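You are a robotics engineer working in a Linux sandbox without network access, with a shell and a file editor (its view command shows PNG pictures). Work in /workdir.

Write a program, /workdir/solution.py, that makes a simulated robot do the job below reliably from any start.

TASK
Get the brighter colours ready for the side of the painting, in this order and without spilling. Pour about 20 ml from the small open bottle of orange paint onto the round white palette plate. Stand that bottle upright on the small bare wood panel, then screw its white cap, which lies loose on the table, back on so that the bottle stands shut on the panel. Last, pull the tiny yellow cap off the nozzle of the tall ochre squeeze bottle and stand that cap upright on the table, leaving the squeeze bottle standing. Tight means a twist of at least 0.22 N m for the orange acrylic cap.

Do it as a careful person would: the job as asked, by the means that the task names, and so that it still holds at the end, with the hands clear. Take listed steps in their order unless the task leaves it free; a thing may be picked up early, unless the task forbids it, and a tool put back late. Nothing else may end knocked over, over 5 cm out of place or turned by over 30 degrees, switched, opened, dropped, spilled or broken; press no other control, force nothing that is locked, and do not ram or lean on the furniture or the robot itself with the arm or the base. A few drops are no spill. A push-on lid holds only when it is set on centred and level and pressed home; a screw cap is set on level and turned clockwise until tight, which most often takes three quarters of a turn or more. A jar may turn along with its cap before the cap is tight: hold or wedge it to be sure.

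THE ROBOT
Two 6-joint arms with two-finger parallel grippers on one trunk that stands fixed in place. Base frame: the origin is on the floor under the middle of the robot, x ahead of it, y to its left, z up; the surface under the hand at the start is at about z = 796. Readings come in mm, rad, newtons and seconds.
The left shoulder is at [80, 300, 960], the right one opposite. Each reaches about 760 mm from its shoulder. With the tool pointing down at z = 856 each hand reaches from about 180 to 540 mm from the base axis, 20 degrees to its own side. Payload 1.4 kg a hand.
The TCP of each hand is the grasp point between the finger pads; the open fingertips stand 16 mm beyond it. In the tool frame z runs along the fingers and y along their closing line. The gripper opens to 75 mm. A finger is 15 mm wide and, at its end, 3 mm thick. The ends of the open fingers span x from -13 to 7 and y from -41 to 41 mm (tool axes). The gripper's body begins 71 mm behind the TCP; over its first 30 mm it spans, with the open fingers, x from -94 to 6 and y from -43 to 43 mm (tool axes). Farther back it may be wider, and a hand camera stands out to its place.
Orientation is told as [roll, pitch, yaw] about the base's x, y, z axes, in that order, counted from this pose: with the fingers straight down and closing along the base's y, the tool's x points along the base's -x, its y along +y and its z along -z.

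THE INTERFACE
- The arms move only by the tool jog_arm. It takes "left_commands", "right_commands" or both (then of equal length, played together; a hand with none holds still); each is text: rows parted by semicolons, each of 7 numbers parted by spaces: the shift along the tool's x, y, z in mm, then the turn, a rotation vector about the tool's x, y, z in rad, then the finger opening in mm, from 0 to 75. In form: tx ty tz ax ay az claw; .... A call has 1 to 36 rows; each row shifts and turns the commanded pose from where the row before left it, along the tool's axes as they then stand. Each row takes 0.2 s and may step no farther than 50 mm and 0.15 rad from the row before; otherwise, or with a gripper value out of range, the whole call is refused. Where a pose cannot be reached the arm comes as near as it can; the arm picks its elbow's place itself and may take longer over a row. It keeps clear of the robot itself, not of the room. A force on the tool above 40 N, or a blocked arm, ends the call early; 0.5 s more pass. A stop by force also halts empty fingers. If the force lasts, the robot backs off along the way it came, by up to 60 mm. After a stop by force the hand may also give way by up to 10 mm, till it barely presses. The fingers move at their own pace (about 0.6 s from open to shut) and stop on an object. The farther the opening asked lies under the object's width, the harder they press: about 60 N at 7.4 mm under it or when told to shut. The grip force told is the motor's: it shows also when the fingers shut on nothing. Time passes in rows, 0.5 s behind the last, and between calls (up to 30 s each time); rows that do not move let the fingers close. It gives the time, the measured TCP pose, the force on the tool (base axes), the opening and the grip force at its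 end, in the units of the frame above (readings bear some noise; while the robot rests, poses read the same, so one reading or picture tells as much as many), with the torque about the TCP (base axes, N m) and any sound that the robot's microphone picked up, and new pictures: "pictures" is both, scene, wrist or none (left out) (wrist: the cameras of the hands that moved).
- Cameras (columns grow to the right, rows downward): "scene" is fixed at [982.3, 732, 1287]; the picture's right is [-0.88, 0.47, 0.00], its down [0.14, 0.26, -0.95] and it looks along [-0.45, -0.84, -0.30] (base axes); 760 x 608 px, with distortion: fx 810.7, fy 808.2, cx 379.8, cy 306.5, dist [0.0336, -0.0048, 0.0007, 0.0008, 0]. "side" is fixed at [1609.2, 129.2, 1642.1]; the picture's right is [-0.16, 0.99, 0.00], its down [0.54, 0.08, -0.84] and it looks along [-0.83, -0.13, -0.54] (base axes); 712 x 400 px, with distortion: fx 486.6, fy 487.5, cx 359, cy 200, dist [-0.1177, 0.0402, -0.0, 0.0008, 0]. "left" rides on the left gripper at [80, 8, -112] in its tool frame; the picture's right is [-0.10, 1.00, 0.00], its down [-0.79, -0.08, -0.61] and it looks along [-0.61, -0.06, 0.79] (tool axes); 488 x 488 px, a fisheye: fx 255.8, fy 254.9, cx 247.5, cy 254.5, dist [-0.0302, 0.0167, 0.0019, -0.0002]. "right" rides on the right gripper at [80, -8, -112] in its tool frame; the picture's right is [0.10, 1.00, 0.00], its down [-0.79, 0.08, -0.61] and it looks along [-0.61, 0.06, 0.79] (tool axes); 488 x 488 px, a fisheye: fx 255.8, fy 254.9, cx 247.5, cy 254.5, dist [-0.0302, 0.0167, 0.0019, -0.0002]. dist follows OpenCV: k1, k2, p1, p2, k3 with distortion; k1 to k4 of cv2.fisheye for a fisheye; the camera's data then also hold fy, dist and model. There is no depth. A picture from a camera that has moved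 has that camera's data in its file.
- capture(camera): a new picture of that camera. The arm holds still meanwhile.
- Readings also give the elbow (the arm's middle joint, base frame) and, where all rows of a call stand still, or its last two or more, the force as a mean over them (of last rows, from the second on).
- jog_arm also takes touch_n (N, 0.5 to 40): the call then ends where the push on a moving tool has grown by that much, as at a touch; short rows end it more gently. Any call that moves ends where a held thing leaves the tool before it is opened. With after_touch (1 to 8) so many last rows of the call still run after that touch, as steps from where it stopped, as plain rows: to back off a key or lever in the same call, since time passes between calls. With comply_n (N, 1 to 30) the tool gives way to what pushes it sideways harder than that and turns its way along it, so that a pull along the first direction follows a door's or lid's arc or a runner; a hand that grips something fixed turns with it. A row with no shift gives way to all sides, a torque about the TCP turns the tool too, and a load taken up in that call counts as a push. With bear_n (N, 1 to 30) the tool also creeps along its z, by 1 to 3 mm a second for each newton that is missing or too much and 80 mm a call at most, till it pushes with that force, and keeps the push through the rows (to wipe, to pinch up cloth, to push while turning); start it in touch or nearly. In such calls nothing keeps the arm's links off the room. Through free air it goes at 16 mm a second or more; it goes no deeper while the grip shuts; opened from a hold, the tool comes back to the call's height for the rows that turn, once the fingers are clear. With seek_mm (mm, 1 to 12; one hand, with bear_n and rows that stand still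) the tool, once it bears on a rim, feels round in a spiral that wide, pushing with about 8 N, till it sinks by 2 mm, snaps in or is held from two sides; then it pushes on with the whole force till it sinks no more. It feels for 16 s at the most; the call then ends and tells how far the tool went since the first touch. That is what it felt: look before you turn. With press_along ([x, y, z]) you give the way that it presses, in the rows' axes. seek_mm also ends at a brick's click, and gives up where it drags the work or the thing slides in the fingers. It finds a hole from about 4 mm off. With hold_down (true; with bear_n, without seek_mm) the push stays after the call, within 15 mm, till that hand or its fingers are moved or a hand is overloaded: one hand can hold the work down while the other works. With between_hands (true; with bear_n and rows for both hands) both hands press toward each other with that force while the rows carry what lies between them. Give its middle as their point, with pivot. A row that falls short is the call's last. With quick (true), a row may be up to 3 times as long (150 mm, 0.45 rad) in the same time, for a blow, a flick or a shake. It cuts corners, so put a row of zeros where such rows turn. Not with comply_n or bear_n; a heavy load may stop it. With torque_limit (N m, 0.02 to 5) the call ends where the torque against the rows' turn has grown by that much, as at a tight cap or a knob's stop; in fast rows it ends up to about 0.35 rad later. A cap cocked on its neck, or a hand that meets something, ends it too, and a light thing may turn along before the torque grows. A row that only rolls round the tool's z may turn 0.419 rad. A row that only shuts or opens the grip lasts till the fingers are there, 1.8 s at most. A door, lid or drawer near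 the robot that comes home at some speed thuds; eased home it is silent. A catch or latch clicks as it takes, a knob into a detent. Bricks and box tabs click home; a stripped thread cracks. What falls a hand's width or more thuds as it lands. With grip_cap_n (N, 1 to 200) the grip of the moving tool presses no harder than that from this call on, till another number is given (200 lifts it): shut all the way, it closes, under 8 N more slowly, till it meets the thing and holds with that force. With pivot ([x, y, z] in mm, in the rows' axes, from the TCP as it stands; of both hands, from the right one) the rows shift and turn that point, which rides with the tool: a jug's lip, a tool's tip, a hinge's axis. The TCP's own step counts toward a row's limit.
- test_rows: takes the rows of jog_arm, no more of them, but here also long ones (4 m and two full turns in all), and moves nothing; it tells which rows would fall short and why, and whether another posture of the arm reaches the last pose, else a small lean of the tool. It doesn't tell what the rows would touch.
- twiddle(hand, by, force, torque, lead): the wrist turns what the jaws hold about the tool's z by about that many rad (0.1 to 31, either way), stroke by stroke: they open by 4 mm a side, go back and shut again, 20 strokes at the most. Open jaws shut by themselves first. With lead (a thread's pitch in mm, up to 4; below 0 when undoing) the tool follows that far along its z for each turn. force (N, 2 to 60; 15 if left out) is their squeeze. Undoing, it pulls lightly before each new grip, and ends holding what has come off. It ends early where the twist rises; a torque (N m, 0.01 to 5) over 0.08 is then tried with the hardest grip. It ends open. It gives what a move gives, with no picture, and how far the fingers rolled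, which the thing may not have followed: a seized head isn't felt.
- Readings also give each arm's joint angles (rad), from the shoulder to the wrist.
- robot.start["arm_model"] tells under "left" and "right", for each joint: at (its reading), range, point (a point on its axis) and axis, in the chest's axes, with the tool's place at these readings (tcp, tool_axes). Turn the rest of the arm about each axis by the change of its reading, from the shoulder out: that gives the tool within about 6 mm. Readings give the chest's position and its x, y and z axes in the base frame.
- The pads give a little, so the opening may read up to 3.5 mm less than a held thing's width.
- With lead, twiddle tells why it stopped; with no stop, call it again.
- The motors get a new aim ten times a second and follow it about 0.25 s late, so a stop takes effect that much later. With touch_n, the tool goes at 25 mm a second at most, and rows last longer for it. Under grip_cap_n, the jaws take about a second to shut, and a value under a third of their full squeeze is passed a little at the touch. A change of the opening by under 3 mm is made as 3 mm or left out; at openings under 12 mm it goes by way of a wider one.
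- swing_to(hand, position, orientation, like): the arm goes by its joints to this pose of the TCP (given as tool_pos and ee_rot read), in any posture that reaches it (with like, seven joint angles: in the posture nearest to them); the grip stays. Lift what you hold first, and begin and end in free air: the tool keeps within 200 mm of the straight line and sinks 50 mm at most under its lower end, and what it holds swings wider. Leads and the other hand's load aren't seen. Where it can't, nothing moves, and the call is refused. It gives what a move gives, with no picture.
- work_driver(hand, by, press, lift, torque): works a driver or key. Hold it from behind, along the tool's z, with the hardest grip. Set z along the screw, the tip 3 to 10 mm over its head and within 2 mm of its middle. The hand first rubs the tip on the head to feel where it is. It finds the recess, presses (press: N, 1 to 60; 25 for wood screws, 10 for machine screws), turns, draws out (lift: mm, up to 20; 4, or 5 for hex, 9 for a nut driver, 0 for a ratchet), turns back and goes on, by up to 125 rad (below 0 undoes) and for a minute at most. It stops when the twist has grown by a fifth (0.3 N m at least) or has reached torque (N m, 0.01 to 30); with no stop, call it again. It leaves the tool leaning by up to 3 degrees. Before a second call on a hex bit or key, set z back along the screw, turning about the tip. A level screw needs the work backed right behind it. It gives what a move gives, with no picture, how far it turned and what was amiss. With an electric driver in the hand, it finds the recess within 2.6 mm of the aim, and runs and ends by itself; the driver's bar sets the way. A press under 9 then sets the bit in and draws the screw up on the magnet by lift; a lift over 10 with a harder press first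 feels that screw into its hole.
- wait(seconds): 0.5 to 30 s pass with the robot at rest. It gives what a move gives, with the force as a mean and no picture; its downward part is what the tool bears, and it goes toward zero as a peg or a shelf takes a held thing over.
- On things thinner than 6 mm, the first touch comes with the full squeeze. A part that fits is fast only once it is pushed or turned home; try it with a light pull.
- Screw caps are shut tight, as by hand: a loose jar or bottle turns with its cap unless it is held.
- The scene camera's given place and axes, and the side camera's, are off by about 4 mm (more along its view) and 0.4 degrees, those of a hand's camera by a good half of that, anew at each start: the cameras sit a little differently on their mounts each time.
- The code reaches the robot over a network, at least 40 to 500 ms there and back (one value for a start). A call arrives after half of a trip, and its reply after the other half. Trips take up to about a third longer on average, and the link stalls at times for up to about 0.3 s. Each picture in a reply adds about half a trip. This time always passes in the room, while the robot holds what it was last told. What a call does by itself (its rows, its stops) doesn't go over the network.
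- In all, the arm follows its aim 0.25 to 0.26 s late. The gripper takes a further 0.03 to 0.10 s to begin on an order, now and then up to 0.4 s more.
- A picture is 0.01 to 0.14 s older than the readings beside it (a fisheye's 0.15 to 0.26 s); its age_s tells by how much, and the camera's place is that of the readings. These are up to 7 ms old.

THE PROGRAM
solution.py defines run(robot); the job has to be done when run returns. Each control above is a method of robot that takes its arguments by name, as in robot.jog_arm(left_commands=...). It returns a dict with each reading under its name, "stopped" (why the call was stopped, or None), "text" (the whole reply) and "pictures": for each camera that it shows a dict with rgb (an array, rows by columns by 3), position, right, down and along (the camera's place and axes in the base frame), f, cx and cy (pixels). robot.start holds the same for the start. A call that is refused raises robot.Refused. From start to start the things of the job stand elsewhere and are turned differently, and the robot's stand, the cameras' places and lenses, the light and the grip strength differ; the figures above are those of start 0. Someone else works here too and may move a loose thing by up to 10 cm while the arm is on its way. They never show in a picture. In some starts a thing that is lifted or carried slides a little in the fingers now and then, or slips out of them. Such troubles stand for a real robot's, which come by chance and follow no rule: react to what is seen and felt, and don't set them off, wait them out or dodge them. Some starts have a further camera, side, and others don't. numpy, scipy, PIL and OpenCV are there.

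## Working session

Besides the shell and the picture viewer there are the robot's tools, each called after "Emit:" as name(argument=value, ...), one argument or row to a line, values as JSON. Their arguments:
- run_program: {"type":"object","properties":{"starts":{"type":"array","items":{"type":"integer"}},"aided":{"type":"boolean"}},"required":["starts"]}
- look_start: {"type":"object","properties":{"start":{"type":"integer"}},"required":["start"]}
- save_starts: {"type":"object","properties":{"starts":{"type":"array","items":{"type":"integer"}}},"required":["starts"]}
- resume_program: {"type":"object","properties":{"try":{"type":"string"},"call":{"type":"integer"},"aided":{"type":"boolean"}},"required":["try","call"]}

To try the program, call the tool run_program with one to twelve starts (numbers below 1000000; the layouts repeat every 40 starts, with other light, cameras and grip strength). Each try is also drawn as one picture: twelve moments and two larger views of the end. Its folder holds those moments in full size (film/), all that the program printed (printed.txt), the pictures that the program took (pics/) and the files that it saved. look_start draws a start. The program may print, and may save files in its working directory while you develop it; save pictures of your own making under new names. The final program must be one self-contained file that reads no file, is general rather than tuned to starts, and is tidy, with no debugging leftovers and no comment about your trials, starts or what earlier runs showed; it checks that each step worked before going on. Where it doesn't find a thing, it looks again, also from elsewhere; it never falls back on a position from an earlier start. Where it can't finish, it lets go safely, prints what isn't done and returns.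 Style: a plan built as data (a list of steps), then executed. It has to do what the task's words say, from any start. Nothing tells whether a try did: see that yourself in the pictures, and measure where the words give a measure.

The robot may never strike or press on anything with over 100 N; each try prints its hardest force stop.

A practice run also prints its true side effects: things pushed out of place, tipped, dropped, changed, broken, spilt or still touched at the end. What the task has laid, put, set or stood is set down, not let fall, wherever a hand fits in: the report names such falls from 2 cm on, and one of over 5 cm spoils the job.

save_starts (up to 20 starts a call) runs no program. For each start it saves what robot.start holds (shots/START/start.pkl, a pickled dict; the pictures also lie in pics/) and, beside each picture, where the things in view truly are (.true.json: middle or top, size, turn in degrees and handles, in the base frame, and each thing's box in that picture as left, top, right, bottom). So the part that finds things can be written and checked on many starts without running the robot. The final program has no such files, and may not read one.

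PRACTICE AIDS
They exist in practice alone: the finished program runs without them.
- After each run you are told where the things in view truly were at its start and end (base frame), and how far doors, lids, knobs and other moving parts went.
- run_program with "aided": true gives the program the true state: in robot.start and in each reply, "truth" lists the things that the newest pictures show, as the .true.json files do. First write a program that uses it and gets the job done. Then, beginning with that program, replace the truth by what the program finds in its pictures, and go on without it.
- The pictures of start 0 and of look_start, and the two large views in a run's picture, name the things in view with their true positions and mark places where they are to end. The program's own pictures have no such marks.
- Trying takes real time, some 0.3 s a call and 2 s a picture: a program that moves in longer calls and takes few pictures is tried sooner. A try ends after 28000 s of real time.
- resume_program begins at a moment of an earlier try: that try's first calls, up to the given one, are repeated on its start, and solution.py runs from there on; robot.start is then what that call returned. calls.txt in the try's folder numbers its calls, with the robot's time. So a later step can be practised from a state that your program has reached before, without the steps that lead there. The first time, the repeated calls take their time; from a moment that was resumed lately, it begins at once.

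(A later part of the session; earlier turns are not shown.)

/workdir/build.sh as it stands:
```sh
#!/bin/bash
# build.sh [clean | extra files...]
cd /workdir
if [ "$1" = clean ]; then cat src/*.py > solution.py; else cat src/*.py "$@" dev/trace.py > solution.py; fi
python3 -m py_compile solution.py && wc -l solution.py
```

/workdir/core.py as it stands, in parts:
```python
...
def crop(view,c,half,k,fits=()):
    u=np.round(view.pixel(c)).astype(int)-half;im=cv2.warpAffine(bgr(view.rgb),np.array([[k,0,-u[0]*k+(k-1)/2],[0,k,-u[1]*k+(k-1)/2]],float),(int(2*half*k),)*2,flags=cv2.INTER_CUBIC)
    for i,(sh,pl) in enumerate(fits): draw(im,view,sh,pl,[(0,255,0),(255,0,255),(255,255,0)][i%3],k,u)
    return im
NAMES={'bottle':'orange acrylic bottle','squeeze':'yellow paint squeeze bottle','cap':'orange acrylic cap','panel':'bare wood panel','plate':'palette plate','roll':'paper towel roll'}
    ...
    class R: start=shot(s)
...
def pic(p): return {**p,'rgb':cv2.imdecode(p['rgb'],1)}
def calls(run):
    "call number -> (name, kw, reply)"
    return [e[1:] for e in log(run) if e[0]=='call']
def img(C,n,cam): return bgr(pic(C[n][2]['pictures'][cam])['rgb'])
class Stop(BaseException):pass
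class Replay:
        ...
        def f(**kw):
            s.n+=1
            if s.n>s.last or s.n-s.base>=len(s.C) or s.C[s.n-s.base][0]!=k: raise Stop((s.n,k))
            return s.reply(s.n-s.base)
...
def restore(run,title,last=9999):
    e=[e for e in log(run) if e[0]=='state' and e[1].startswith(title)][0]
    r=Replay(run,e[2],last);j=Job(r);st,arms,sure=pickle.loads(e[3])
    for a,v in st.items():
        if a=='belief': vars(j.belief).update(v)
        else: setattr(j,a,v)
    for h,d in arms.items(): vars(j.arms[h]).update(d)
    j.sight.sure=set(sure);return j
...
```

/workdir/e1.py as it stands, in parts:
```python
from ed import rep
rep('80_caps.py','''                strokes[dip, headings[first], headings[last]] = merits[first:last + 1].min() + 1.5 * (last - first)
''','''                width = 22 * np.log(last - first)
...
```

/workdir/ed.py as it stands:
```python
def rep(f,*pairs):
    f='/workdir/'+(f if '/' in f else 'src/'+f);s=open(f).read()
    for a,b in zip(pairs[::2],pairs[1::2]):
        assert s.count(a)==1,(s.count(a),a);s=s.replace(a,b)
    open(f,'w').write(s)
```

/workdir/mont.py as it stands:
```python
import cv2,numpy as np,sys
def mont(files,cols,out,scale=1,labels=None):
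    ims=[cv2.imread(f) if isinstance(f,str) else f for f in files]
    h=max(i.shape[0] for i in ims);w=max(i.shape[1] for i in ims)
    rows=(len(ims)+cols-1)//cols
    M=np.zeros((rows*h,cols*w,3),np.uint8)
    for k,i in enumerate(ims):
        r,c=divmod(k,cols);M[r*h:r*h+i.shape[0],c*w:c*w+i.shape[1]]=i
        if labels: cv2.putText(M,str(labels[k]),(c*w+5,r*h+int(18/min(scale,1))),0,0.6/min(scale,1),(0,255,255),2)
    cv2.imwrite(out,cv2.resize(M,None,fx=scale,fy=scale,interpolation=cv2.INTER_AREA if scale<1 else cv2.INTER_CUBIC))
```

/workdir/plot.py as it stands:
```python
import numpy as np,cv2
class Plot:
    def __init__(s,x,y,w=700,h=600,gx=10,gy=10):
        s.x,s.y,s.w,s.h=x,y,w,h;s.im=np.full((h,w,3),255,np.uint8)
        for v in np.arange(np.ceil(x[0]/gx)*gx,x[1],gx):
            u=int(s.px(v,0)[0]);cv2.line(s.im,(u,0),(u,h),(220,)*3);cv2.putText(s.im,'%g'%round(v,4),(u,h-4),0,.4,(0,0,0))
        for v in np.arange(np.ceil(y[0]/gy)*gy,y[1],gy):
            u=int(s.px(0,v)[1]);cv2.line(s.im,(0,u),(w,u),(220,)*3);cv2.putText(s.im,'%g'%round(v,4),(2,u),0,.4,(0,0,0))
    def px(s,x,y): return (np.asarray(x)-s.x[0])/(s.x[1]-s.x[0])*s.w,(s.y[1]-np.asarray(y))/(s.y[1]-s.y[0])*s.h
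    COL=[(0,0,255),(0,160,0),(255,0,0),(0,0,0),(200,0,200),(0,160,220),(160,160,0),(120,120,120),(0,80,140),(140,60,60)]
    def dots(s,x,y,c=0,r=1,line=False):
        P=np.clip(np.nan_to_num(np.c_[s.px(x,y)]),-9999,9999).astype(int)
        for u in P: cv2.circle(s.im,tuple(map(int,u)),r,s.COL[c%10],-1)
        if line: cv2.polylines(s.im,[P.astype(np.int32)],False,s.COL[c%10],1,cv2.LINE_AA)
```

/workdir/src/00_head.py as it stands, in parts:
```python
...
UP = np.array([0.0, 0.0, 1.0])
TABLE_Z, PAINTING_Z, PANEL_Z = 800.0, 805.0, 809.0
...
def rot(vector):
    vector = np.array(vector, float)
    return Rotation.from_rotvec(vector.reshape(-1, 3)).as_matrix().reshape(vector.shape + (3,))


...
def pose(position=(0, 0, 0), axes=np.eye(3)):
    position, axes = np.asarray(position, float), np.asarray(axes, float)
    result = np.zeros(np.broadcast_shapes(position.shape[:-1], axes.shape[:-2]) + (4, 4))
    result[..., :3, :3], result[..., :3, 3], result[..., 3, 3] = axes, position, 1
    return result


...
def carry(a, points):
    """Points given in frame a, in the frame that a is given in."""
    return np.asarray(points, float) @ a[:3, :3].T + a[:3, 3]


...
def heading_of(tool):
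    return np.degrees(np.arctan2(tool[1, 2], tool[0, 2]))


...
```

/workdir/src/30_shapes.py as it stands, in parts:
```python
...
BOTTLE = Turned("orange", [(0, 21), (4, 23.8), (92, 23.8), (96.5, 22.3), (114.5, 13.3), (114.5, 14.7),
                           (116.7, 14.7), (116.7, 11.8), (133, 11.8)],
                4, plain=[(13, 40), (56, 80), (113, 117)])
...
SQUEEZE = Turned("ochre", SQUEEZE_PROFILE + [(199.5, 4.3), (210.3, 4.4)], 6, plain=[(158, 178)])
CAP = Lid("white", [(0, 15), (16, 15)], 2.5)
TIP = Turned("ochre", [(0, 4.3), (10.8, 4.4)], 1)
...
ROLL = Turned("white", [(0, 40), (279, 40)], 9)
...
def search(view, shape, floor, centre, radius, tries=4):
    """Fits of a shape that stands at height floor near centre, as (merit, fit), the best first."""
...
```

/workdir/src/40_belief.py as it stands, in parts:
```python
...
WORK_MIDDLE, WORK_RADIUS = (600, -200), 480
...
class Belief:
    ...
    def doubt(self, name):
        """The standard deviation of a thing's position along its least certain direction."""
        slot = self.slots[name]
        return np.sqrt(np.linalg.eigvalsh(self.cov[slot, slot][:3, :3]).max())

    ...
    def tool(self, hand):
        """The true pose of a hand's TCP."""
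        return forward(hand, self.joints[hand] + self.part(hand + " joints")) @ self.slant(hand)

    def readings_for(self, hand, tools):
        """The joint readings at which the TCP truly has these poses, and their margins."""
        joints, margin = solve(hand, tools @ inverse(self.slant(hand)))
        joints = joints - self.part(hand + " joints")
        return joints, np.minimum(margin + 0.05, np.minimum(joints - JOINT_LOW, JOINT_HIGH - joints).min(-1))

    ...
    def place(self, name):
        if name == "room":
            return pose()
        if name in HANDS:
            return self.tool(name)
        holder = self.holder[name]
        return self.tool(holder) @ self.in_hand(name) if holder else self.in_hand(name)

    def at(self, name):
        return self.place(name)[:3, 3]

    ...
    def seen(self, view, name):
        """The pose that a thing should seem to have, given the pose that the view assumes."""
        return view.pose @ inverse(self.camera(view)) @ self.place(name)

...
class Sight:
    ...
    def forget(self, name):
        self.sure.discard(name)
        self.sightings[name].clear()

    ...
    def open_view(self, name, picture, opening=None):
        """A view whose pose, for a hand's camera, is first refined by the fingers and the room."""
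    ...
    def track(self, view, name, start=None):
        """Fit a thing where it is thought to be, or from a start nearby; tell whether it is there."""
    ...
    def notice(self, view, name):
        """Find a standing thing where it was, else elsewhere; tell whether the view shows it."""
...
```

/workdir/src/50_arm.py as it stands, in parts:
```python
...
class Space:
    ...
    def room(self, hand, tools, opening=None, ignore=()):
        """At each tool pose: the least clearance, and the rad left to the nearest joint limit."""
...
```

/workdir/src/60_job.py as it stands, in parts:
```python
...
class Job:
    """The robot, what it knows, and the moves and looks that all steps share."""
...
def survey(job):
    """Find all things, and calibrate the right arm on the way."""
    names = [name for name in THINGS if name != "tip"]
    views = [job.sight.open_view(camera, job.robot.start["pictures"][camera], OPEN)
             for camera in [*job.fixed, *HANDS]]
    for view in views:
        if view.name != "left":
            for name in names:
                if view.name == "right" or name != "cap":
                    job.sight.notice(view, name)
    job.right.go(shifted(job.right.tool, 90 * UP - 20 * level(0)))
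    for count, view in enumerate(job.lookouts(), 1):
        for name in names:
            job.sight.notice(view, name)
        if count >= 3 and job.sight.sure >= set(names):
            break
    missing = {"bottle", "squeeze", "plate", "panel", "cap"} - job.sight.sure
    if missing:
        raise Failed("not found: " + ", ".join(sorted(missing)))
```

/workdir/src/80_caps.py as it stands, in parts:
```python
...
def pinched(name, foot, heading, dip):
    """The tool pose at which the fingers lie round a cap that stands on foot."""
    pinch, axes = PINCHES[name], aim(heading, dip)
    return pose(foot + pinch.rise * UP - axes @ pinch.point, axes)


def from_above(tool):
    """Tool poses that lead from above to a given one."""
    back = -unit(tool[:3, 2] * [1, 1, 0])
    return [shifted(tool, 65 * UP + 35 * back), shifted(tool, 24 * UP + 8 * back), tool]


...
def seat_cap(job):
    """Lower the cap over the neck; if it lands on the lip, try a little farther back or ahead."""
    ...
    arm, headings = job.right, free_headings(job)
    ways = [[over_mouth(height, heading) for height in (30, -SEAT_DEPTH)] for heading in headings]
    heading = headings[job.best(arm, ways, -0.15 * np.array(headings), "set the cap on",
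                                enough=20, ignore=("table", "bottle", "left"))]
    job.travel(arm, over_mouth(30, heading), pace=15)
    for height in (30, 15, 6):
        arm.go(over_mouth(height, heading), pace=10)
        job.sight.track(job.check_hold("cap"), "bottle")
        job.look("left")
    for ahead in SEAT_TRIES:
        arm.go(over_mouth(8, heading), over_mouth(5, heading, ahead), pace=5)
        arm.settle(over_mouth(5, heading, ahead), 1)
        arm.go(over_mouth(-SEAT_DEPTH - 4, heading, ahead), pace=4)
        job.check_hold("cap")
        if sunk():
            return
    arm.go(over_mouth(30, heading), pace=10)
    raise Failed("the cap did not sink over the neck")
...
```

```bash
cd /workdir && python3 sm.py 023; cat > t34.py <<'E'
from core import *
j=restore('023_start104','pull the');b=j.belief
for n in b.base: print(n,b.at(n).round(),round(b.doubt(n),1))
rim=carry(b.place('squeeze'),UP*(SQUEEZE.height/2-TIP.height))
for dip in (46,39,32,25,15):
  print('dip',dip)
  for h in range(-80,81,20):
    w=np.array(from_above(pinched('tip',rim,h,dip)))
    r,m=j.space.room('right',w,32,ignore=('table','squeeze'))
    r2,_=j.space.room('right',w,32,ignore=('table','squeeze','roll'))
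    print('  ',h,r.round(),r2.round(),m.round(2),np.degrees(b.readings_for('right',w)[0][2]).round())
E
python3 t34.py
```

```text
start104 sv4 R:bot,bot | tb5 | po21 N:pla [0.5 4.8 8.1 12.3 16.4 18.9 @83.6] | sb7 N:pan | hb5 | tc6 | seat10 taps1 | scr81 str11 Mz[0.1,0.1,0.4,0.4,0.0,0.4,0.6] | lg3 N:bot | pt0 N:squ FAILED | pt0 N:squ FAILED | pt0 N:squ FAILED | pt0 N:squ FAILED | pt0 N:squ FAILED | pt2 N:squ FAILED
start105 sv4 R:cap,cap,cap | tb16 | po24 N:pla [1.6 4.8 9.2 13.2 16.7 18.6 @83.1] | sb7 N:pan | hb5 | tc5 | seat12 taps1 | scr41 str7 Mz[0.1,0.1,0.2,-0.0,0.4,0.6,0.8] | lg3 | pt12 | st10 | w2
start110 sv4 | tb5 | po20 N:pla [0.4 2.6 4.2 6.9 9.7 13.3 16.9 19.0 @81.0] | sb7 N:pan | hb11 | tc5 | seat12 taps1 | scr47 str8 Mz[0.1,0.1,0.3,0.4,-0.0,0.4,0.8] | lg3 | pt6 N:squ | st8 | w2
start113 sv4 | tb5 | po20 N:pla [0.9 6.1 9.7 13.4 18.0 20.4 @82.6] | sb7 R:bot N:pan | hb5 | tc9 | seat14 taps1 | scr41 str7 Mz[0.1,0.4,0.4,0.0,0.4,0.6,0.8] | lg3 N:bot | pt12 | st10 | w2
start118 sv4 | tb5 | po20 N:pla [2.5 5.1 8.1 11.9 16.0 18.4 @82.5] | sb7 N:pan | hb5 | tc5 | seat10 taps0 | scr47 str8 Mz[0.1,0.3,0.3,-0.1,0.4,0.6,0.8] | lg3 | pt9 N:squ | st9 | w2
start147 sv4 R:rol,rol | tb6 | po25 N:pla [1.0 4.1 7.6 11.3 15.3 18.9 21.4 @87.4] | sb7 N:pan | hb7 | tc6 | seat20 taps3 | scr34 str6 Mz[-0.0,0.1,0.1,0.3,-0.1,0.6,0.8] | lg3 | pt10 | st9 | w2
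bottle [ 549. -199.  877.] 1.8
squeeze [ 479. -357.  905.] 1.7
plate [ 592. -499.  827.] 1.9
panel [ 546. -219.  804.] 1.7
pail [ 388. -550.  856.] 3.7
roll [ 409. -378.  940.] 20.0
cap [ 551. -200.  940.] 2.6
dip 46
   -80 [ -9. -25. -37.] [96. 77. 84.] [-0.55 -0.08  0.07] [  3.  33.  57.  84. -41.  80.]
   -60 [-13. -33. -45.] [109. 102.  94.] [0.16 0.4  0.51] [  2.  19.  78.  59. -37.  53.]
   -40 [-13. -37. -48.] [121.  96.  87.] [0.52 0.72 0.82] [ -0.  10.  92.  41. -26.  29.]
   -20 [-13. -36. -45.] [110.  92.  80.] [0.71 0.88 0.97] [ -4.   5.  99.  32. -11.   9.]
   0 [-13. -31. -37.] [101.  87.  77.] [0.74 0.91 1.  ] [ -9.   4. 100.  31.   6.  -9.]
   20 [-13. -25. -31.] [93. 58. 43.] [0.63 0.81 0.91] [-14.   6.  96.  36.  23. -28.]
   40 [-13. -33. -40.] [77. 36. 12.] [0.35 0.57 0.67] [-18.  13.  87.  49.  36. -51.]
   60 [-13. -37. -46.] [77. 36. 12.] [-0.13  0.16  0.29] [-20.  25.  70.  71.  44. -77.]
   80 [-13. -36. -47.] [77. 36. 12.] [-0.88 -0.47 -0.21] [ -20.   42.   43.  100.   45. -104.]
dip 39
   -80 [ -8. -26. -34.] [98. 80. 86.] [-0.55 -0.06  0.09] [  6.  33.  60.  83. -48.  84.]
   -60 [-13. -32. -44.] [115. 103.  95.] [0.27 0.52 0.64] [  5.  16.  85.  52. -43.  53.]
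   -40 [-13. -38. -50.] [122.  97.  88.] [0.69 0.89 0.99] [  2.   5. 101.  31. -31.  28.]
   -20 [-13. -39. -50.] [110.  91.  79.] [0.89 1.07 1.16] [ -3.  -1. 108.  21. -13.   8.]
   0 [-13. -34. -43.] [100.  84.  72.] [0.92 1.1  1.14] [-10.  -2. 110.  20.   8.  -9.]
   20 [-13. -28. -36.] [78. 46. 36.] [0.8  0.99 1.06] [-16.   2. 105.  26.  27. -27.]
   40 [-13. -36. -46.] [58. 17. -6.] [0.48 0.71 0.79] [-20.  10.  94.  41.  43. -50.]
   60 [-13. -39. -50.] [58. 17. -7.] [-0.09  0.21  0.34] [-23.  24.  74.  68.  51. -79.]
   80 [-13. -37. -49.] [58. 17. -7.] [-0.96 -0.59 -0.28] [ -23.   44.   42.  104.   51. -110.]
dip 32
   -80 [ -7. -25. -33.] [92. 79. 82.] [-0.53 -0.07  0.08] [  9.  33.  63.  83. -55.  88.]
   -60 [-13. -32. -43.] [118. 103.  96.] [0.38 0.65 0.66] [  8.  14.  92.  44. -50.  52.]
   -40 [-13. -40. -53.] [122.  97.  89.] [0.86 0.9  0.91] [  4.   2. 109.  20. -36.  26.]
   -20 [-13. -42. -53.] [110.  90.  78.] [1.08 1.07 1.  ] [ -2.  -5. 117.  10. -15.   7.]
   0 [-13. -37. -49.] [100.  81.  67.] [1.11 1.04 0.98] [-10.  -6. 119.   8.   9.  -8.]
   20 [-13. -31. -41.] [64. 38. 34.] [0.93 0.98 0.99] [-18.  -2. 114.  14.  31. -25.]
   40 [-13. -39. -52.] [ 40.  -1. -19.] [0.62 0.67 0.68] [-23.   7. 101.  32.  49. -48.]
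   60 [-13. -42. -53.] [ 40.  -1. -25.] [-0.07  0.25  0.39] [-25.  23.  78.  66.  59. -81.]
   80 [-13. -38. -50.] [ 40.  -1. -25.] [-1.07 -0.69 -0.38] [ -25.   48.   39.  110.   57. -117.]
dip 25
   -80 [ -6. -21. -27.] [87. 76. 71.] [-0.55 -0.11  0.05] [ 11.  34.  65.  85. -62.  94.]
   -60 [-13. -33. -44.] [121. 104.  96.] [0.49 0.53 0.54] [ 10.  12.  99.  35. -57.  50.]
   -40 [-13. -41. -54.] [122.  97.  90.] [0.76 0.82 0.83] [  6.  -1. 117.   8. -40.  22.]
   -20 [-13. -44. -57.] [110.  88.  76.] [1.   0.91 0.85] [ -1.  -9. 126.  -2. -17.   6.]
   0 [-13. -40. -55.] [99. 77. 62.] [0.97 0.88 0.83] [-11. -10. 128.  -4.  10.  -7.]
   20 [-13. -34. -46.] [52. 35. 34.] [0.85 0.91 0.92] [-20.  -5. 122.   2.  35. -22.]
   40 [-13. -42. -57.] [ 21. -20. -19.] [0.5  0.55 0.57] [-26.   5. 109.  21.  56. -44.]
   60 [-13. -44. -57.] [ 21. -20. -44.] [-0.08  0.27  0.39] [-28.  23.  81.  64.  66. -83.]
   80 [-13. -38. -51.] [ 21. -20. -40.] [-1.2  -0.82 -0.52] [ -27.   52.   36.  118.   62. -125.]
dip 15
   -80 [ -5. -20. -23.] [94. 65. 62.] [-0.75 -0.28 -0.11] [ 14.  39.  64.  94. -71. 107.]
   -60 [-14. -34. -39.] [123. 105.  97.] [0.32 0.36 0.37] [ 13.   9. 109.  17. -67.  43.]
   -40 [-14. -41. -55.] [109.  96.  90.] [0.64 0.7  0.72] [  9.  -3. 129. -13. -47.  15.]
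   -20 [-14. -47. -64.] [97. 80. 68.] [0.79 0.71 0.65] [  0. -11. 137. -22. -19.   3.]
   0 [-14. -44. -61.] [95. 69. 55.] [0.76 0.68 0.63] [-12. -13. 139. -22.  11.  -6.]
   20 [-14. -40. -55.] [40. 34. 33.] [0.75 0.78 0.72] [-22.  -8. 133. -18.  40. -16.]
   40 [-14. -45. -64.] [ -6. -20. -16.] [0.34 0.4  0.42] [-29.   3. 119.   1.  64. -35.]
   60 [-14. -47. -63.] [ -6. -47. -51.] [-0.19  0.21  0.21] [-31.  25.  85.  63.  76. -88.]
   80 [-14. -42. -53.] [ -6. -42. -36.] [-1.43 -1.08 -0.83] [ -30.   62.   28.  136.   68. -143.]
```

```bash
cd /workdir && sed -n '/^def search/,$p' src/30_shapes.py; python3 - <<'E'
from core import *
C=calls('023_start104')
ims=[img(C,0,'scene')[100:588,100:588],img(C,0,'right')]+[img(C,n,'right') for n in (4,7,10)]+[cv2.resize(img(C,0,'side')[:,100:500],(488,488))]
cv2.imwrite('v/a.png',np.vstack([np.hstack(ims[:3]),np.hstack(ims[3:])]))
E
```

```text
def search(view, shape, floor, centre, radius, tries=4):
    """Fits of a shape that stands at height floor near centre, as (merit, fit), the best first."""
    steps = np.arange(-radius, radius, np.clip(shape.radius / 5, 2, 10))
    x, y, turn = (v.ravel() for v in np.meshgrid(centre[0] + steps, centre[1] + steps, np.radians(shape.turns)))
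    places = np.column_stack([x, y, 0 * x + floor + shape.height / 2, turn])
    size = view.focal[0] * shape.radius / np.linalg.norm(places[:, :3] - view.eye, axis=1)
    usable = (np.abs(view.pixel(places[:, :3]) - view.centre) < view.centre + size[:, None]).all(1)
    usable &= (size > 5) & (size < view.focal[0]) & (np.hypot(x - centre[0], y - centre[1]) < radius)
    places, found = places[usable], []
    scores = likeness(view, shape, places)
    for _ in range(tries):
        if not len(scores) or scores.max() < 0.1:
            break
        best = scores.argmax()
        guess = pose(places[best, :3], rot(places[best, 3] * UP))
        fit = fit_outline(view, shape, guess, spread([25, 25, 8], [1, 1, 10]), 4)
        if fit:
            found.append((scores[best] + fit.share, fit))
        scores[np.linalg.norm(places[:, :3] - places[best, :3], axis=1) < min(2 * shape.radius, 50)] = -1
    return sorted(found, key=lambda entry: -entry[0])
```

View /workdir/v/a.png

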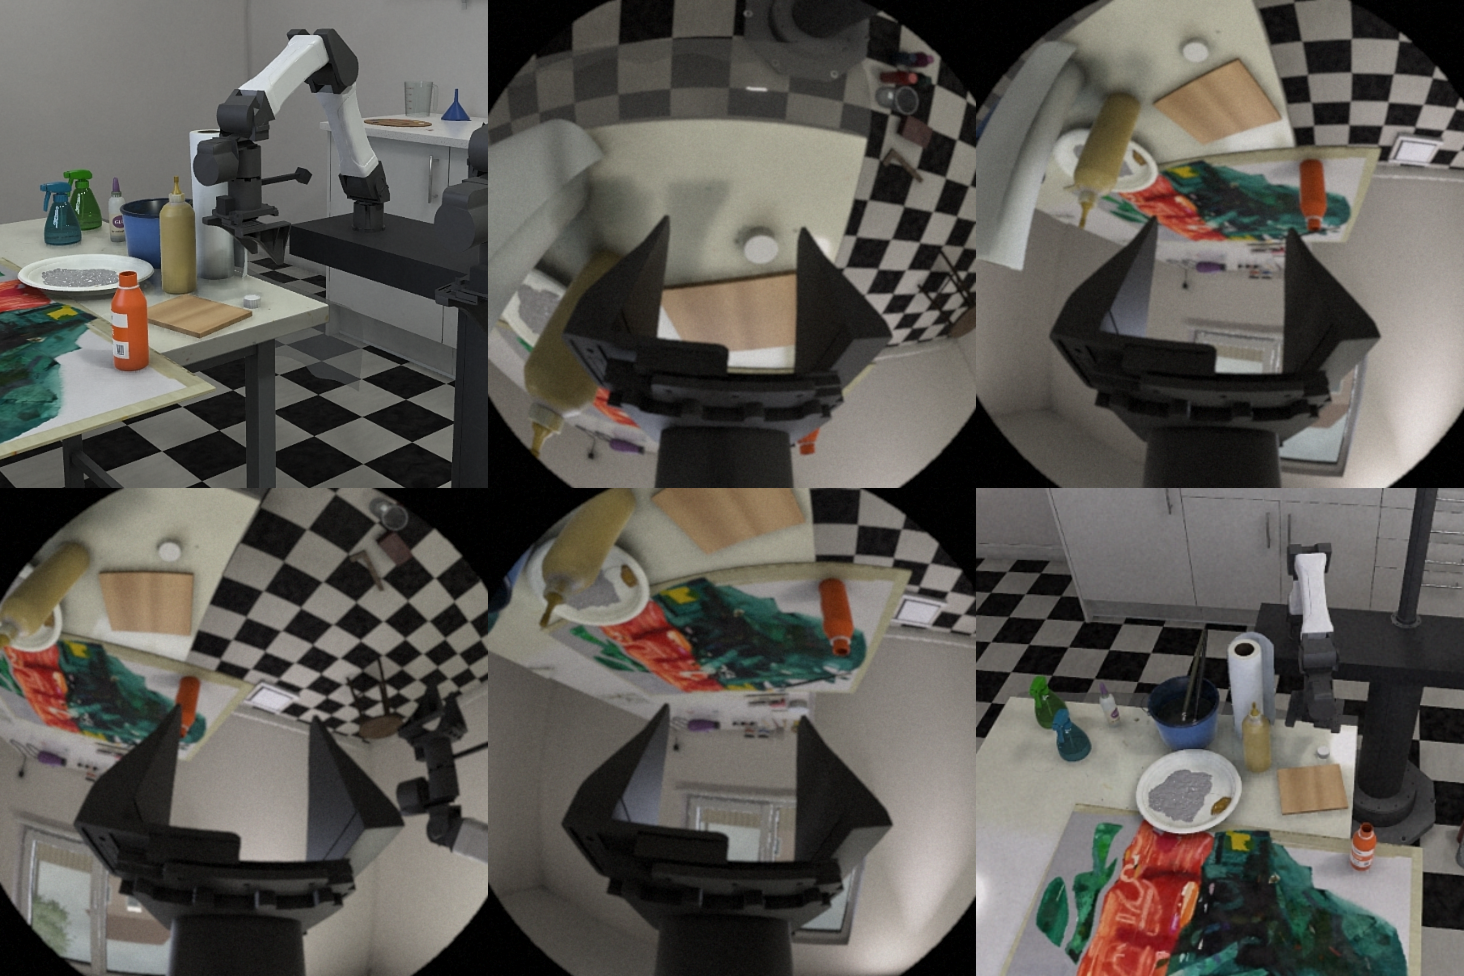

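```bash
cd /workdir && cat > t36.py <<'E'
from core import *
import os
for run in sys.argv[1:]:
    C=calls(run);tr=[t['centre'] for t in C[0][2]['truth'] if t['name']=='paper towel roll'] if C[0][2].get('truth') else None
    j=restore(run,'take the orange');b=j.belief
    print(run,'true',tr,'belief',b.at('roll').round(),b.doubt('roll').round(),'roll' in j.sight.sure)
    ims=[]
    for n in [n for n in range(14) if 'scene' in C[n][2].get('pictures',{})][:4]:
        v=j.sight.open_view('scene',pic(C[n][2]['pictures']['scene']))
        F=search(v,ROLL,TABLE_Z,WORK_MIDDLE,WORK_RADIUS)
        print('  ',n,[(round(m-.9,2),f.pose[:3,3].round().tolist(),round(f.share,2)) for m,f in F[:3]])
        ims.append(crop(v,F[0][1].pose[:3,3],110,2,[(ROLL,F[0][1].pose)]))
    if run==sys.argv[1]: cv2.imwrite('v/a.png',np.hstack(ims))
E
python3 t36.py 023_start104 023_start147 023_start110 023_start105; sed -n '/^def likeness/,/^def search/p' src/30_shapes.py
```

```text
023_start104 true [[387.0, -391.0, 939.0]] belief [ 409. -378.  940.] 20.0 False
   0 [(np.float64(0.28), [380.0, -398.0, 936.0], np.float64(0.82)), (np.float64(0.26), [348.0, -446.0, 929.0], np.float64(0.81)), (np.float64(0.22), [412.0, -340.0, 941.0], np.float64(0.75))]
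   2 [(np.float64(0.44), [386.0, -389.0, 939.0], np.float64(0.91)), (np.float64(0.4), [385.0, -391.0, 938.0], np.float64(0.91)), (np.float64(0.35), [402.0, -352.0, 940.0], np.float64(0.88))]
   5 [(np.float64(0.55), [389.0, -386.0, 940.0], np.float64(0.98)), (np.float64(0.52), [355.0, -436.0, 932.0], np.float64(0.98)), (np.float64(0.51), [391.0, -383.0, 941.0], np.float64(0.97))]
   8 [(np.float64(0.53), [389.0, -386.0, 940.0], np.float64(0.98)), (np.float64(0.51), [391.0, -383.0, 941.0], np.float64(0.98)), (np.float64(0.46), [315.0, -494.0, 923.0], np.float64(0.92))]
023_start147 true [[641.0, -413.0, 939.0]] belief [ 625. -434.  942.] 3.0 True
   0 [(np.float64(0.6), [626.0, -430.0, 935.0], np.float64(0.93)), (np.float64(0.52), [629.0, -427.0, 937.0], np.float64(0.93)), (np.float64(0.41), [579.0, -494.0, 923.0], np.float64(0.82))]
   2 [(np.float64(0.58), [626.0, -431.0, 935.0], np.float64(0.93)), (np.float64(0.56), [628.0, -428.0, 936.0], np.float64(0.95)), (np.float64(0.44), [584.0, -488.0, 924.0], np.float64(0.85))]
   5 [(np.float64(0.59), [626.0, -430.0, 936.0], np.float64(0.91)), (np.float64(0.53), [629.0, -426.0, 937.0], np.float64(0.92)), (np.float64(0.34), [591.0, -478.0, 926.0], np.float64(0.73))]
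   8 [(np.float64(0.58), [627.0, -429.0, 936.0], np.float64(0.92)), (np.float64(0.53), [628.0, -427.0, 936.0], np.float64(0.92)), (np.float64(0.33), [581.0, -490.0, 924.0], np.float64(0.73))]
023_start110 true [[691.0, -413.0, 939.0]] belief [ 680. -440.  941.] 4.0 True
   0 [(np.float64(0.31), [668.0, -441.0, 931.0], np.float64(0.66)), (np.float64(0.18), [670.0, -439.0, 932.0], np.float64(0.66)), (np.float64(0.12), [732.0, -368.0, 951.0], np.float64(0.61))]
   2 [(np.float64(0.37), [668.0, -442.0, 931.0], np.float64(0.71)), (np.float64(0.23), [670.0, -439.0, 932.0], np.float64(0.71)), (np.float64(0.14), [732.0, -368.0, 952.0], np.float64(0.64))]
   5 [(np.float64(0.35), [669.0, -441.0, 932.0], np.float64(0.69)), (np.float64(0.23), [670.0, -439.0, 933.0], np.float64(0.7)), (np.float64(0.14), [732.0, -369.0, 952.0], np.float64(0.63))]
   8 [(np.float64(0.34), [667.0, -442.0, 930.0], np.float64(0.68)), (np.float64(0.2), [670.0, -439.0, 932.0], np.float64(0.67)), (np.float64(0.11), [720.0, -383.0, 943.0], np.float64(0.6))]
023_start105 true [[641.0, -363.0, 939.0]] belief [ 642. -370.  942.] 3.0 True
   0 [(np.float64(0.43), [630.0, -381.0, 937.0], np.float64(0.81)), (np.float64(0.17), [590.0, -416.0, 934.0], np.float64(0.58)), (np.float64(0.06), [404.0, -595.0, 926.0], np.float64(0.55))]
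   2 [(np.float64(0.39), [630.0, -381.0, 937.0], np.float64(0.78)), (np.float64(0.22), [599.0, -409.0, 933.0], np.float64(0.61)), (np.float64(0.06), [406.0, -592.0, 928.0], np.float64(0.55))]
   5 [(np.float64(0.36), [629.0, -382.0, 937.0], np.float64(0.74)), (np.float64(0.18), [596.0, -410.0, 935.0], np.float64(0.59)), (np.float64(0.07), [405.0, -594.0, 927.0], np.float64(0.55))]
   8 [(np.float64(0.37), [630.0, -381.0, 937.0], np.float64(0.76)), (np.float64(0.24), [601.0, -407.0, 935.0], np.float64(0.64)), (np.float64(0.11), [544.0, -462.0, 928.0], np.float64(0.59))]
def likeness(view, shape, places):
    """For a shape standing at each place (x, y, z, turn): how well it matches the picture."""
    scores = np.zeros(len(places))
    toward = view.eye - places[:, :3]
    distance = np.linalg.norm(toward, axis=1)
    heading = places[:, 3] if len(shape.turns) > 1 else np.arctan2(toward[:, 1], toward[:, 0])
    groups = np.round(7 * np.arcsin(toward[:, 2] / distance)) + 100 * np.round(2 * np.log(distance))
    for group in np.unique(groups):
        index = np.flatnonzero(groups == group)
        probes = shape.probes(np.array([np.hypot(*toward[index, :2].T).mean(), 0, toward[index, 2].mean()]))
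        turn = rot(-heading[index, None] * UP)
        pixels = view.pixel(places[index, None, :3] + probes[:, None] @ turn)
        seen = sample(view.clear, pixels[:2]).prod(0)
        scores[index] = (shape.match(view, pixels) * seen).sum(1) / np.maximum(seen.sum(1), 0.7 * seen.shape[1] + 1)
    return scores


def search(view, shape, floor, centre, radius, tries=4):
```

View /workdir/v/a.png

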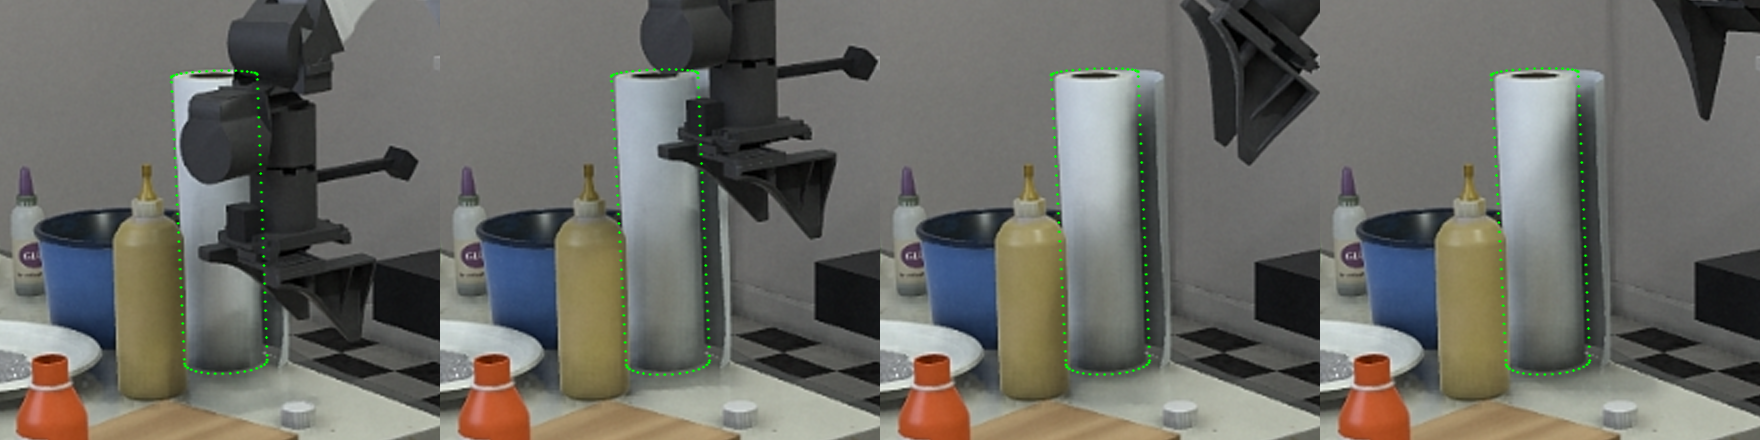

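```bash
cd /workdir && python3 - <<'E'
from ed import rep
rep('60_job.py','''    missing = {"bottle", "squeeze", "plate", "panel", "cap"} - job.sight.sure
''','''    for name in sorted({"roll", "pail"} - job.sight.sure):       # the arm may have hidden them at first
        view = job.look("scene")
        job.sight.forget(name)
        if not job.sight.notice(view, name) and name in job.belief.base:
            job.sight.track(view, name)
    missing = {"bottle", "squeeze", "plate", "panel", "cap"} - job.sight.sure
''')
E
cat > t37.py <<'E'
from core import *
import os
def tru(r): return {t['name']:np.array(t['centre']) for t in r.get('truth',[]) if 'centre' in t}
ims=[]
for d in sorted(glob.glob('runs/%s*'%sys.argv[1])):
    run=os.path.basename(d)
    try: j=restore(run,'set the white')
    except IndexError: continue
    ol=Job.look;out=[]
    def look(s,cam):
        v=ol(s,cam)
        if cam=='left':
            b=s.belief;t=tru(s.robot.C[s.robot.n-1][2]);R=rot(-UP*np.radians(heading_of(b.tool('right'))))
            err=lambda:(R@((b.at('cap')-b.at('bottle'))-(t[NAMES['cap']]-t[NAMES['bottle']]))).round(1)
            e0=err();rb=s.sight.track(v,'bottle');e1=err();rc=s.sight.track(v,'cap');out.append('%s %d %s %d %s'%(e0,rb,e1[:2],rc,err()))
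            if len(out)==3: ims.append(crop(v,b.at('bottle')+30*UP,110,2,[(BOTTLE,b.seen(v,'bottle')),(CAP,b.seen(v,'cap'))]));raise Stop()
        return v
    Job.look=look
    try: seat_cap(j)
    except Stop: pass
    Job.look=ol
    print(run,'apart %.0f'%(heading_of(j.right.tool)-heading_of(j.left.tool)),*out,sep='\n   ')
ims+=[0*ims[0]]*(-len(ims)%3)
cv2.imwrite('v/a.png',np.vstack([np.hstack(ims[k:k+3]) for k in range(0,len(ims),3)]))
E
python3 t37.py 023
```

```text
023_start104
   apart 141
   [ 0.6  0.4 -0.6] 1 [0.6 0.4] 0 [ 0.6  0.4 -0.6]
   [ 0.9  0.2 -0.4] 1 [0.9 0.2] 0 [ 0.9  0.2 -0.4]
   [ 1.8  0.9 -0.1] 1 [1.8 0.9] 0 [ 1.8  0.9 -0.1]
023_start105
   apart 161
   [-1.9 -0.2 -0.1] 1 [-1.9 -0.2] 0 [-1.9 -0.2 -0.1]
   [-1.7 -0.4 -0.5] 1 [-1.7 -0.4] 0 [-1.7 -0.4 -0.5]
   [-1.8 -0.5  0.2] 1 [-1.8 -0.5] 0 [-1.8 -0.5  0.2]
023_start110
   apart 161
   [0.4 0.2 0. ] 1 [0.4 0.2] 0 [0.4 0.2 0. ]
   [-0.3  0.5  0.4] 1 [-0.3  0.5] 0 [-0.3  0.5  0.4]
   [-1.6 -0.6  0.6] 1 [-1.7 -0.6] 1 [-3.9 -0.5  0.2]
023_start113
   apart 160
   [ 0.1  0.6 -0.9] 1 [0.1 0.6] 0 [ 0.1  0.6 -0.9]
   [-0.5  0.7 -1.4] 1 [-0.5  0.7] 0 [-0.5  0.7 -1.4]
   [-0.7  0.7 -1. ] 1 [-0.7  0.7] 1 [-2.2  0.5 -0.7]
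023_start118
   apart 157
   [ 0.8 -0.1 -1.7] 1 [ 0.8 -0.1] 0 [ 0.8 -0.1 -1.7]
   [ 0.3  0.5 -2. ] 1 [0.3 0.5] 0 [ 0.3  0.5 -2. ]
   [ 0.3  0.2 -0.7] 1 [0.3 0.2] 1 [ 1.  -0.2 -1.4]
023_start147
   apart 180
   [0.5 1.1 0.2] 1 [0.5 1.1] 0 [0.5 1.1 0.2]
   [-0.7  0.9  0. ] 1 [-0.7  0.9] 0 [-0.7  0.9  0. ]
   [-1.4  0.8  0.1] 1 [-1.4  0.8] 0 [-1.4  0.8  0.1]
```

View /workdir/v/a.png

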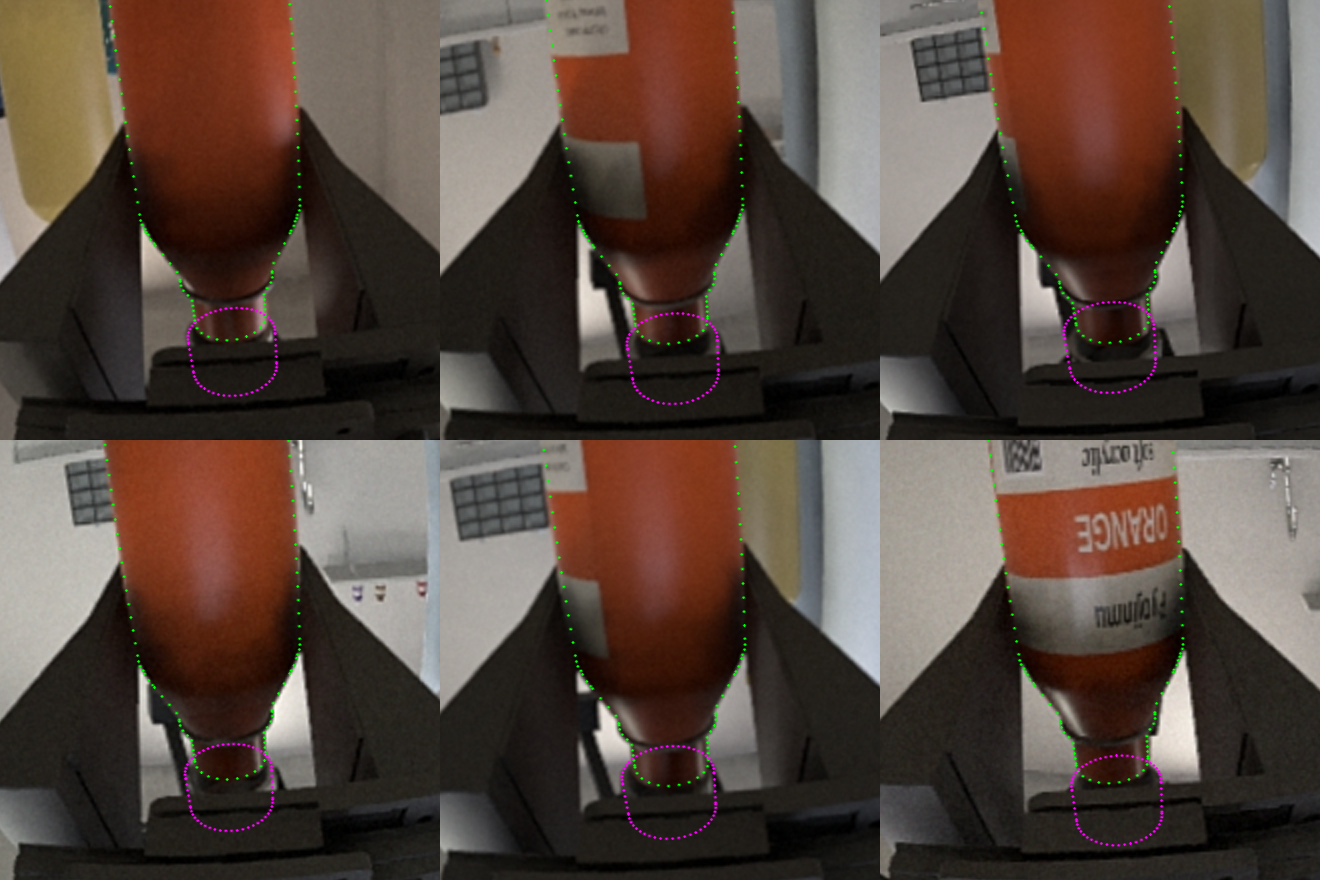

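```bash
cd /workdir && python3 - <<'E'
from ed import rep
rep('80_caps.py','''        job.look("left")\n''','')
E
awk '/^== take the orange/,/^== pour/' runs/023_start105/trace.txt | grep -v ' room ' | sed -E 's/cmd-q.*gap/gap/' | cut -c1-170; awk '/^== set the/,/^== screw/' runs/023_start147/trace.txt | grep  '^ #' | sed -E 's/cmd-q.*gap/gap/' | cut -c1-170 | tail -17; ./build.sh
```

```text
== take the orange bottle call 10
   fuse #11 scene bottle share 1.00 n 129 [-3.2 -1.7 -1.5  0.  -0.5  0. ] 
   fuse #11 scene squeeze share 0.90 n 132 [-1.7 -0.9 -2.  -0.8  0.9  0.2] 
   route [[416.0, -80.0, 921.0]]
 #12 r t 23.1 tcp [417.4 -81.6 921.9] gap 75.0 F [-0.2, -0.1, 4.9] M [-0.07, 0.13, -0.07]   off [-1.3  1.6 -0.7  0.  -0.2  0.1]
   fuse #13 right right share 0.89 n 105 [ 0.5  0.2 -0.5  0.3 -0.1  0. ] 
   fuse #13 right bottle share 0.90 n 121 [11.5  7.   2.5 -2.3  2.8  0.9] 
 #14 r t 25.2 tcp [433.9 -58.9 896. ] gap 75.0 F [-1.9, -1.9, 2.0] M [-0.06, 0.04, 0.04]   off [-0.2  2.  -1.5  0.1  0.1 -0.1]
   fuse #15 right right share 0.97 n 114 [ 0.5 -0.5 -0.   0.3 -0.   0. ] 
   fuse #15 right bottle share 0.92 n 118 [ 2.1  1.1  0.9 -0.6  1.7  0.4] 
 #16 r t 27.4 tcp [465.7 -18.7 886.7] gap 75.0 F [-3.5, -2.0, 1.7] M [0.02, -0.08, 0.05]   off [ 0.3  0.7 -0.2  0.1 -0.1  0.1]
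   fuse #17 right right share 0.94 n 111 [ 0.4 -0.  -0.2  0.3 -0.1  0. ] 
   fuse #17 right bottle share 0.89 n 108 [ 2.   2.4  0.4 -1.   1.8  0.4] 
 #18 r t 29.2 tcp [468.8 -17.3 887.7] gap 75.0 F [-2.8, -3.3, 1.2] M [0.02, -0.01, 0.03]   off [-2.6 -0.1 -1.1 -0.4  0.2  0.2]
 #19 r t 30.7 tcp [464.9 -16.2 884.6] gap 75.0 F [1.2, 0.9, -2.0] M [0.03, -0.03, 0.02]   off [ 1.2 -1.2  2.   0.1 -0.1  0.2]
 #20 r t 32.1 tcp [464.6 -17.3 884. ] gap 75.0 F [0.6, 1.7, -2.1] M [0.06, -0.02, 0.02]   off [ 1.5 -0.   2.6  0.1 -0.3 -0. ]
 #21 r t 33.5 tcp [465.7 -18.6 885.7] gap 75.0 F [0.0, 0.5, -2.0] M [0.02, -0.01, -0.04]   off [ 0.4  1.2  0.9  0.1 -0.5  0.1]
   fuse #22 right right share 0.94 n 111 [ 0.4 -0.  -0.1  0.3 -0.1  0. ] 
   fuse #22 right bottle share 0.84 n 97 [ 2.5 -1.2  1.  -1.6  2.1  0.2] 
 #23 r t 35.4 tcp [469.5 -17.1 891.5] gap 75.0 F [-2.1, -1.4, 0.1] M [-0.05, 0.05, 0.01]   off [-3.1  0.1 -4.9 -0.6  0.8  0.3]
 #24 r t 37.0 tcp [467.8 -16.7 888.6] gap 75.0 F [0.1, 0.1, 1.9] M [0.01, -0.01, 0.05]   off [-1.3 -0.3 -2.  -0.1  0.2  0.4]
 #25 r t 38.4 tcp [464.6 -18.1 883.1] gap 75.0 F [-0.1, 0.0, 0.8] M [0.02, -0.02, -0.01]   off [ 1.8  1.1  3.5  0.1 -0.6 -0.2]
 #26 r t 39.9 tcp [465.9 -17.  884.2] gap 75.0 F [-1.5, -1.4, -3.8] M [0.03, -0.15, 0.05]   off [ 0.5  0.   2.4  0.5 -0.3 -0.1]
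   fuse #27 right right share 0.92 n 108 [ 0.4 -0.1 -0.2  0.3 -0.1 -0.1] 
   fuse #27 right bottle share 0.88 n 100 [-0.4  2.1  0.3 -1.6  1.9  0.2] 
 #28 r t 41.7 tcp [467.7 -15.6 889. ] gap 75.0 F [1.9, 0.7, -1.5] M [-0.05, 0.01, 0.03]   off [-1.4 -1.5 -2.4 -0.3  0.5 -0.1]
 #29 r t 43.1 tcp [463.7 -17.3 883.2] gap 75.0 F [2.3, 0.5, -1.9] M [0.06, -0.02, -0.02]   off [ 2.6  0.2  3.4  0.  -0.8  0.2]
 #30 r t 44.6 tcp [465.7 -18.  886. ] gap 75.0 F [-0.9, 0.0, -3.3] M [0.01, -0.02, 0.03]   off [ 0.7  0.9  0.6  0.2 -0.2 -0. ]
   fuse #31 right right share 0.95 n 112 [ 0.5  0.  -0.4  0.3 -0.1 -0. ] 
   fuse #31 right bottle share 0.85 n 100 [ 1.2 -0.5  0.  -1.6  1.9  0.2] 
 #32 r t 47.6 tcp [466.5 -17.4 887.6] gap 46.2 F [-0.3, 0.6, -0.5] M [0.08, -0.09, -0.05] {'grip_cap_n': 45} 
   put bottle [466.5 -17.  871.1] ('right',)
 #33 r t 49.9 tcp [471.  -16.8 960.7] gap 46.2 F [0.0, 0.3, -4.3] M [0.03, -0.06, -0.04]   off [-4.5 -0.6 -3.1 -0.4  0.3  0.3]
   fuse #34 right bottle share 0.86 n 77 [-0.7 -1.8 -0.1 -1.6  1.4  0. ] 
-- err bottle [-2, 2, 1] squeeze [-3, 3, 3] plate [0, 3, 8] panel [-3, 2, 1] roll [3, -2, 3] cap [-1, -4, 0] | 43s l[-0. -0. -0. -0. -0. -0.] r[-0.4 -0.1  0.4  0.3  2.1  
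== pour 20 ml on the plate call 34
 #105 r t 180.3 tcp [ 422.6 -247.9  967.7] gap 28.5 F [-0.1, 0.4, 0.9] M [-0.04, 0.1, -0.04]   off [-1.1 -0.4 -2.1  0.6 -0.1  0.3]
 #108 r t 182.9 tcp [ 423.  -247.6  964.8] gap 28.5 F [-0.6, 0.9, 0.1] M [0.01, 0.01, 0.03]   off [-1.3 -0.6 -0.2  0.4 -0.4  0. ]
 #109 r t 184.5 tcp [ 422.2 -248.5  963.3] gap 28.5 F [3.6, -0.5, 1.2] M [-0.06, 0.04, -0.06]   off [-0.4  0.3  1.4  0.1 -0.4  0.2]
 #110 r t 186.1 tcp [ 422.1 -248.6  963.4] gap 28.5 F [3.3, 0.7, -0.3] M [-0.05, -0.02, -0.01]   off [-0.3  0.4  1.3  0.1 -0.4  0.2]
 #111 r t 187.7 tcp [ 422.2 -248.3  965.1] gap 28.5 F [3.6, -0.1, 1.4] M [-0.06, 0.07, -0.01]   off [-0.4  0.1 -0.5  0.1  0.3 -0.3]
 #112 r t 189.7 tcp [ 423.  -247.3  957.9] gap 28.5 F [3.0, -1.4, 7.8] M [-0.09, 0.28, 0.02]   off [ -1.2  -0.9 -11.3  -0.7   1.1   0.2]
 #114 r t 192.4 tcp [ 424.4 -249.9  970.1] gap 28.5 F [2.4, 0.9, 1.3] M [0.05, 0.03, -0.04]   off [-3.   0.3 -5.6 -0.4  1.   0.1]
 #115 r t 194.0 tcp [ 421.  -249.2  962.3] gap 28.5 F [-0.8, 0.2, 0.4] M [0.09, -0.05, 0.02]   off [ 0.4 -0.4  2.1  0.1 -0.3 -0.2]
 #116 r t 195.5 tcp [ 420.7 -249.6  962.7] gap 28.5 F [0.2, 0.4, -1.2] M [-0.03, -0.05, 0.03]   off [ 0.6 -0.   1.8  0.  -0.3 -0.1]
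 #117 r t 197.2 tcp [ 422.2 -249.2  963.3] gap 28.5 F [4.0, -0.3, 0.0] M [0.03, -0.01, 0.03]   off [-0.8 -0.4  1.1  0.  -0.   0.3]
 #118 r t 198.8 tcp [ 421.  -249.7  963.6] gap 28.5 F [2.8, -0.4, -1.6] M [-0.03, -0.01, -0.02]   off [ 0.3  0.1  0.8  0.1 -0.1 -0.1]
 #119 r t 200.7 tcp [ 421.9 -248.3  956.4] gap 28.5 F [3.2, -0.7, 2.7] M [-0.04, 0.14, -0.01]   off [ -0.5  -1.3 -10.   -0.9   0.3   0. ]
 #121 r t 203.4 tcp [ 422.8 -245.5  967.4] gap 28.5 F [4.2, -1.9, 1.7] M [0.05, 0.03, 0.03]   off [-0.2 -0.6 -0.8  0.  -0.1  0.1]
 #122 r t 205.4 tcp [ 423.2 -244.1  958.5] gap 28.5 F [3.3, -2.4, 7.1] M [-0.19, 0.19, -0.01]   off [-0.6 -2.  -9.8 -0.2  0.4  0.3]
 #124 r t 208.0 tcp [ 423.3 -250.3  968.7] gap 28.5 F [1.4, 0.9, 0.6] M [0.01, 0.05, -0.05]   off [-2.  -0.7 -3.5  0.1  0.4 -0. ]
 #125 r t 209.6 tcp [ 421.5 -250.3  965.6] gap 28.5 F [3.3, -0.5, 2.1] M [-0.05, 0.07, -0.03]   off [-0.3 -0.7 -0.5  0.1  0.1  0. ]
 #126 r t 211.5 tcp [ 421.9 -250.6  949.4] gap 28.5 F [-4.9, 1.7, 0.5] M [-0.12, 0.08, -0.03]   off [-0.7 -0.4 -2.3  0.   0.3 -0.1]
1866 solution.py
```

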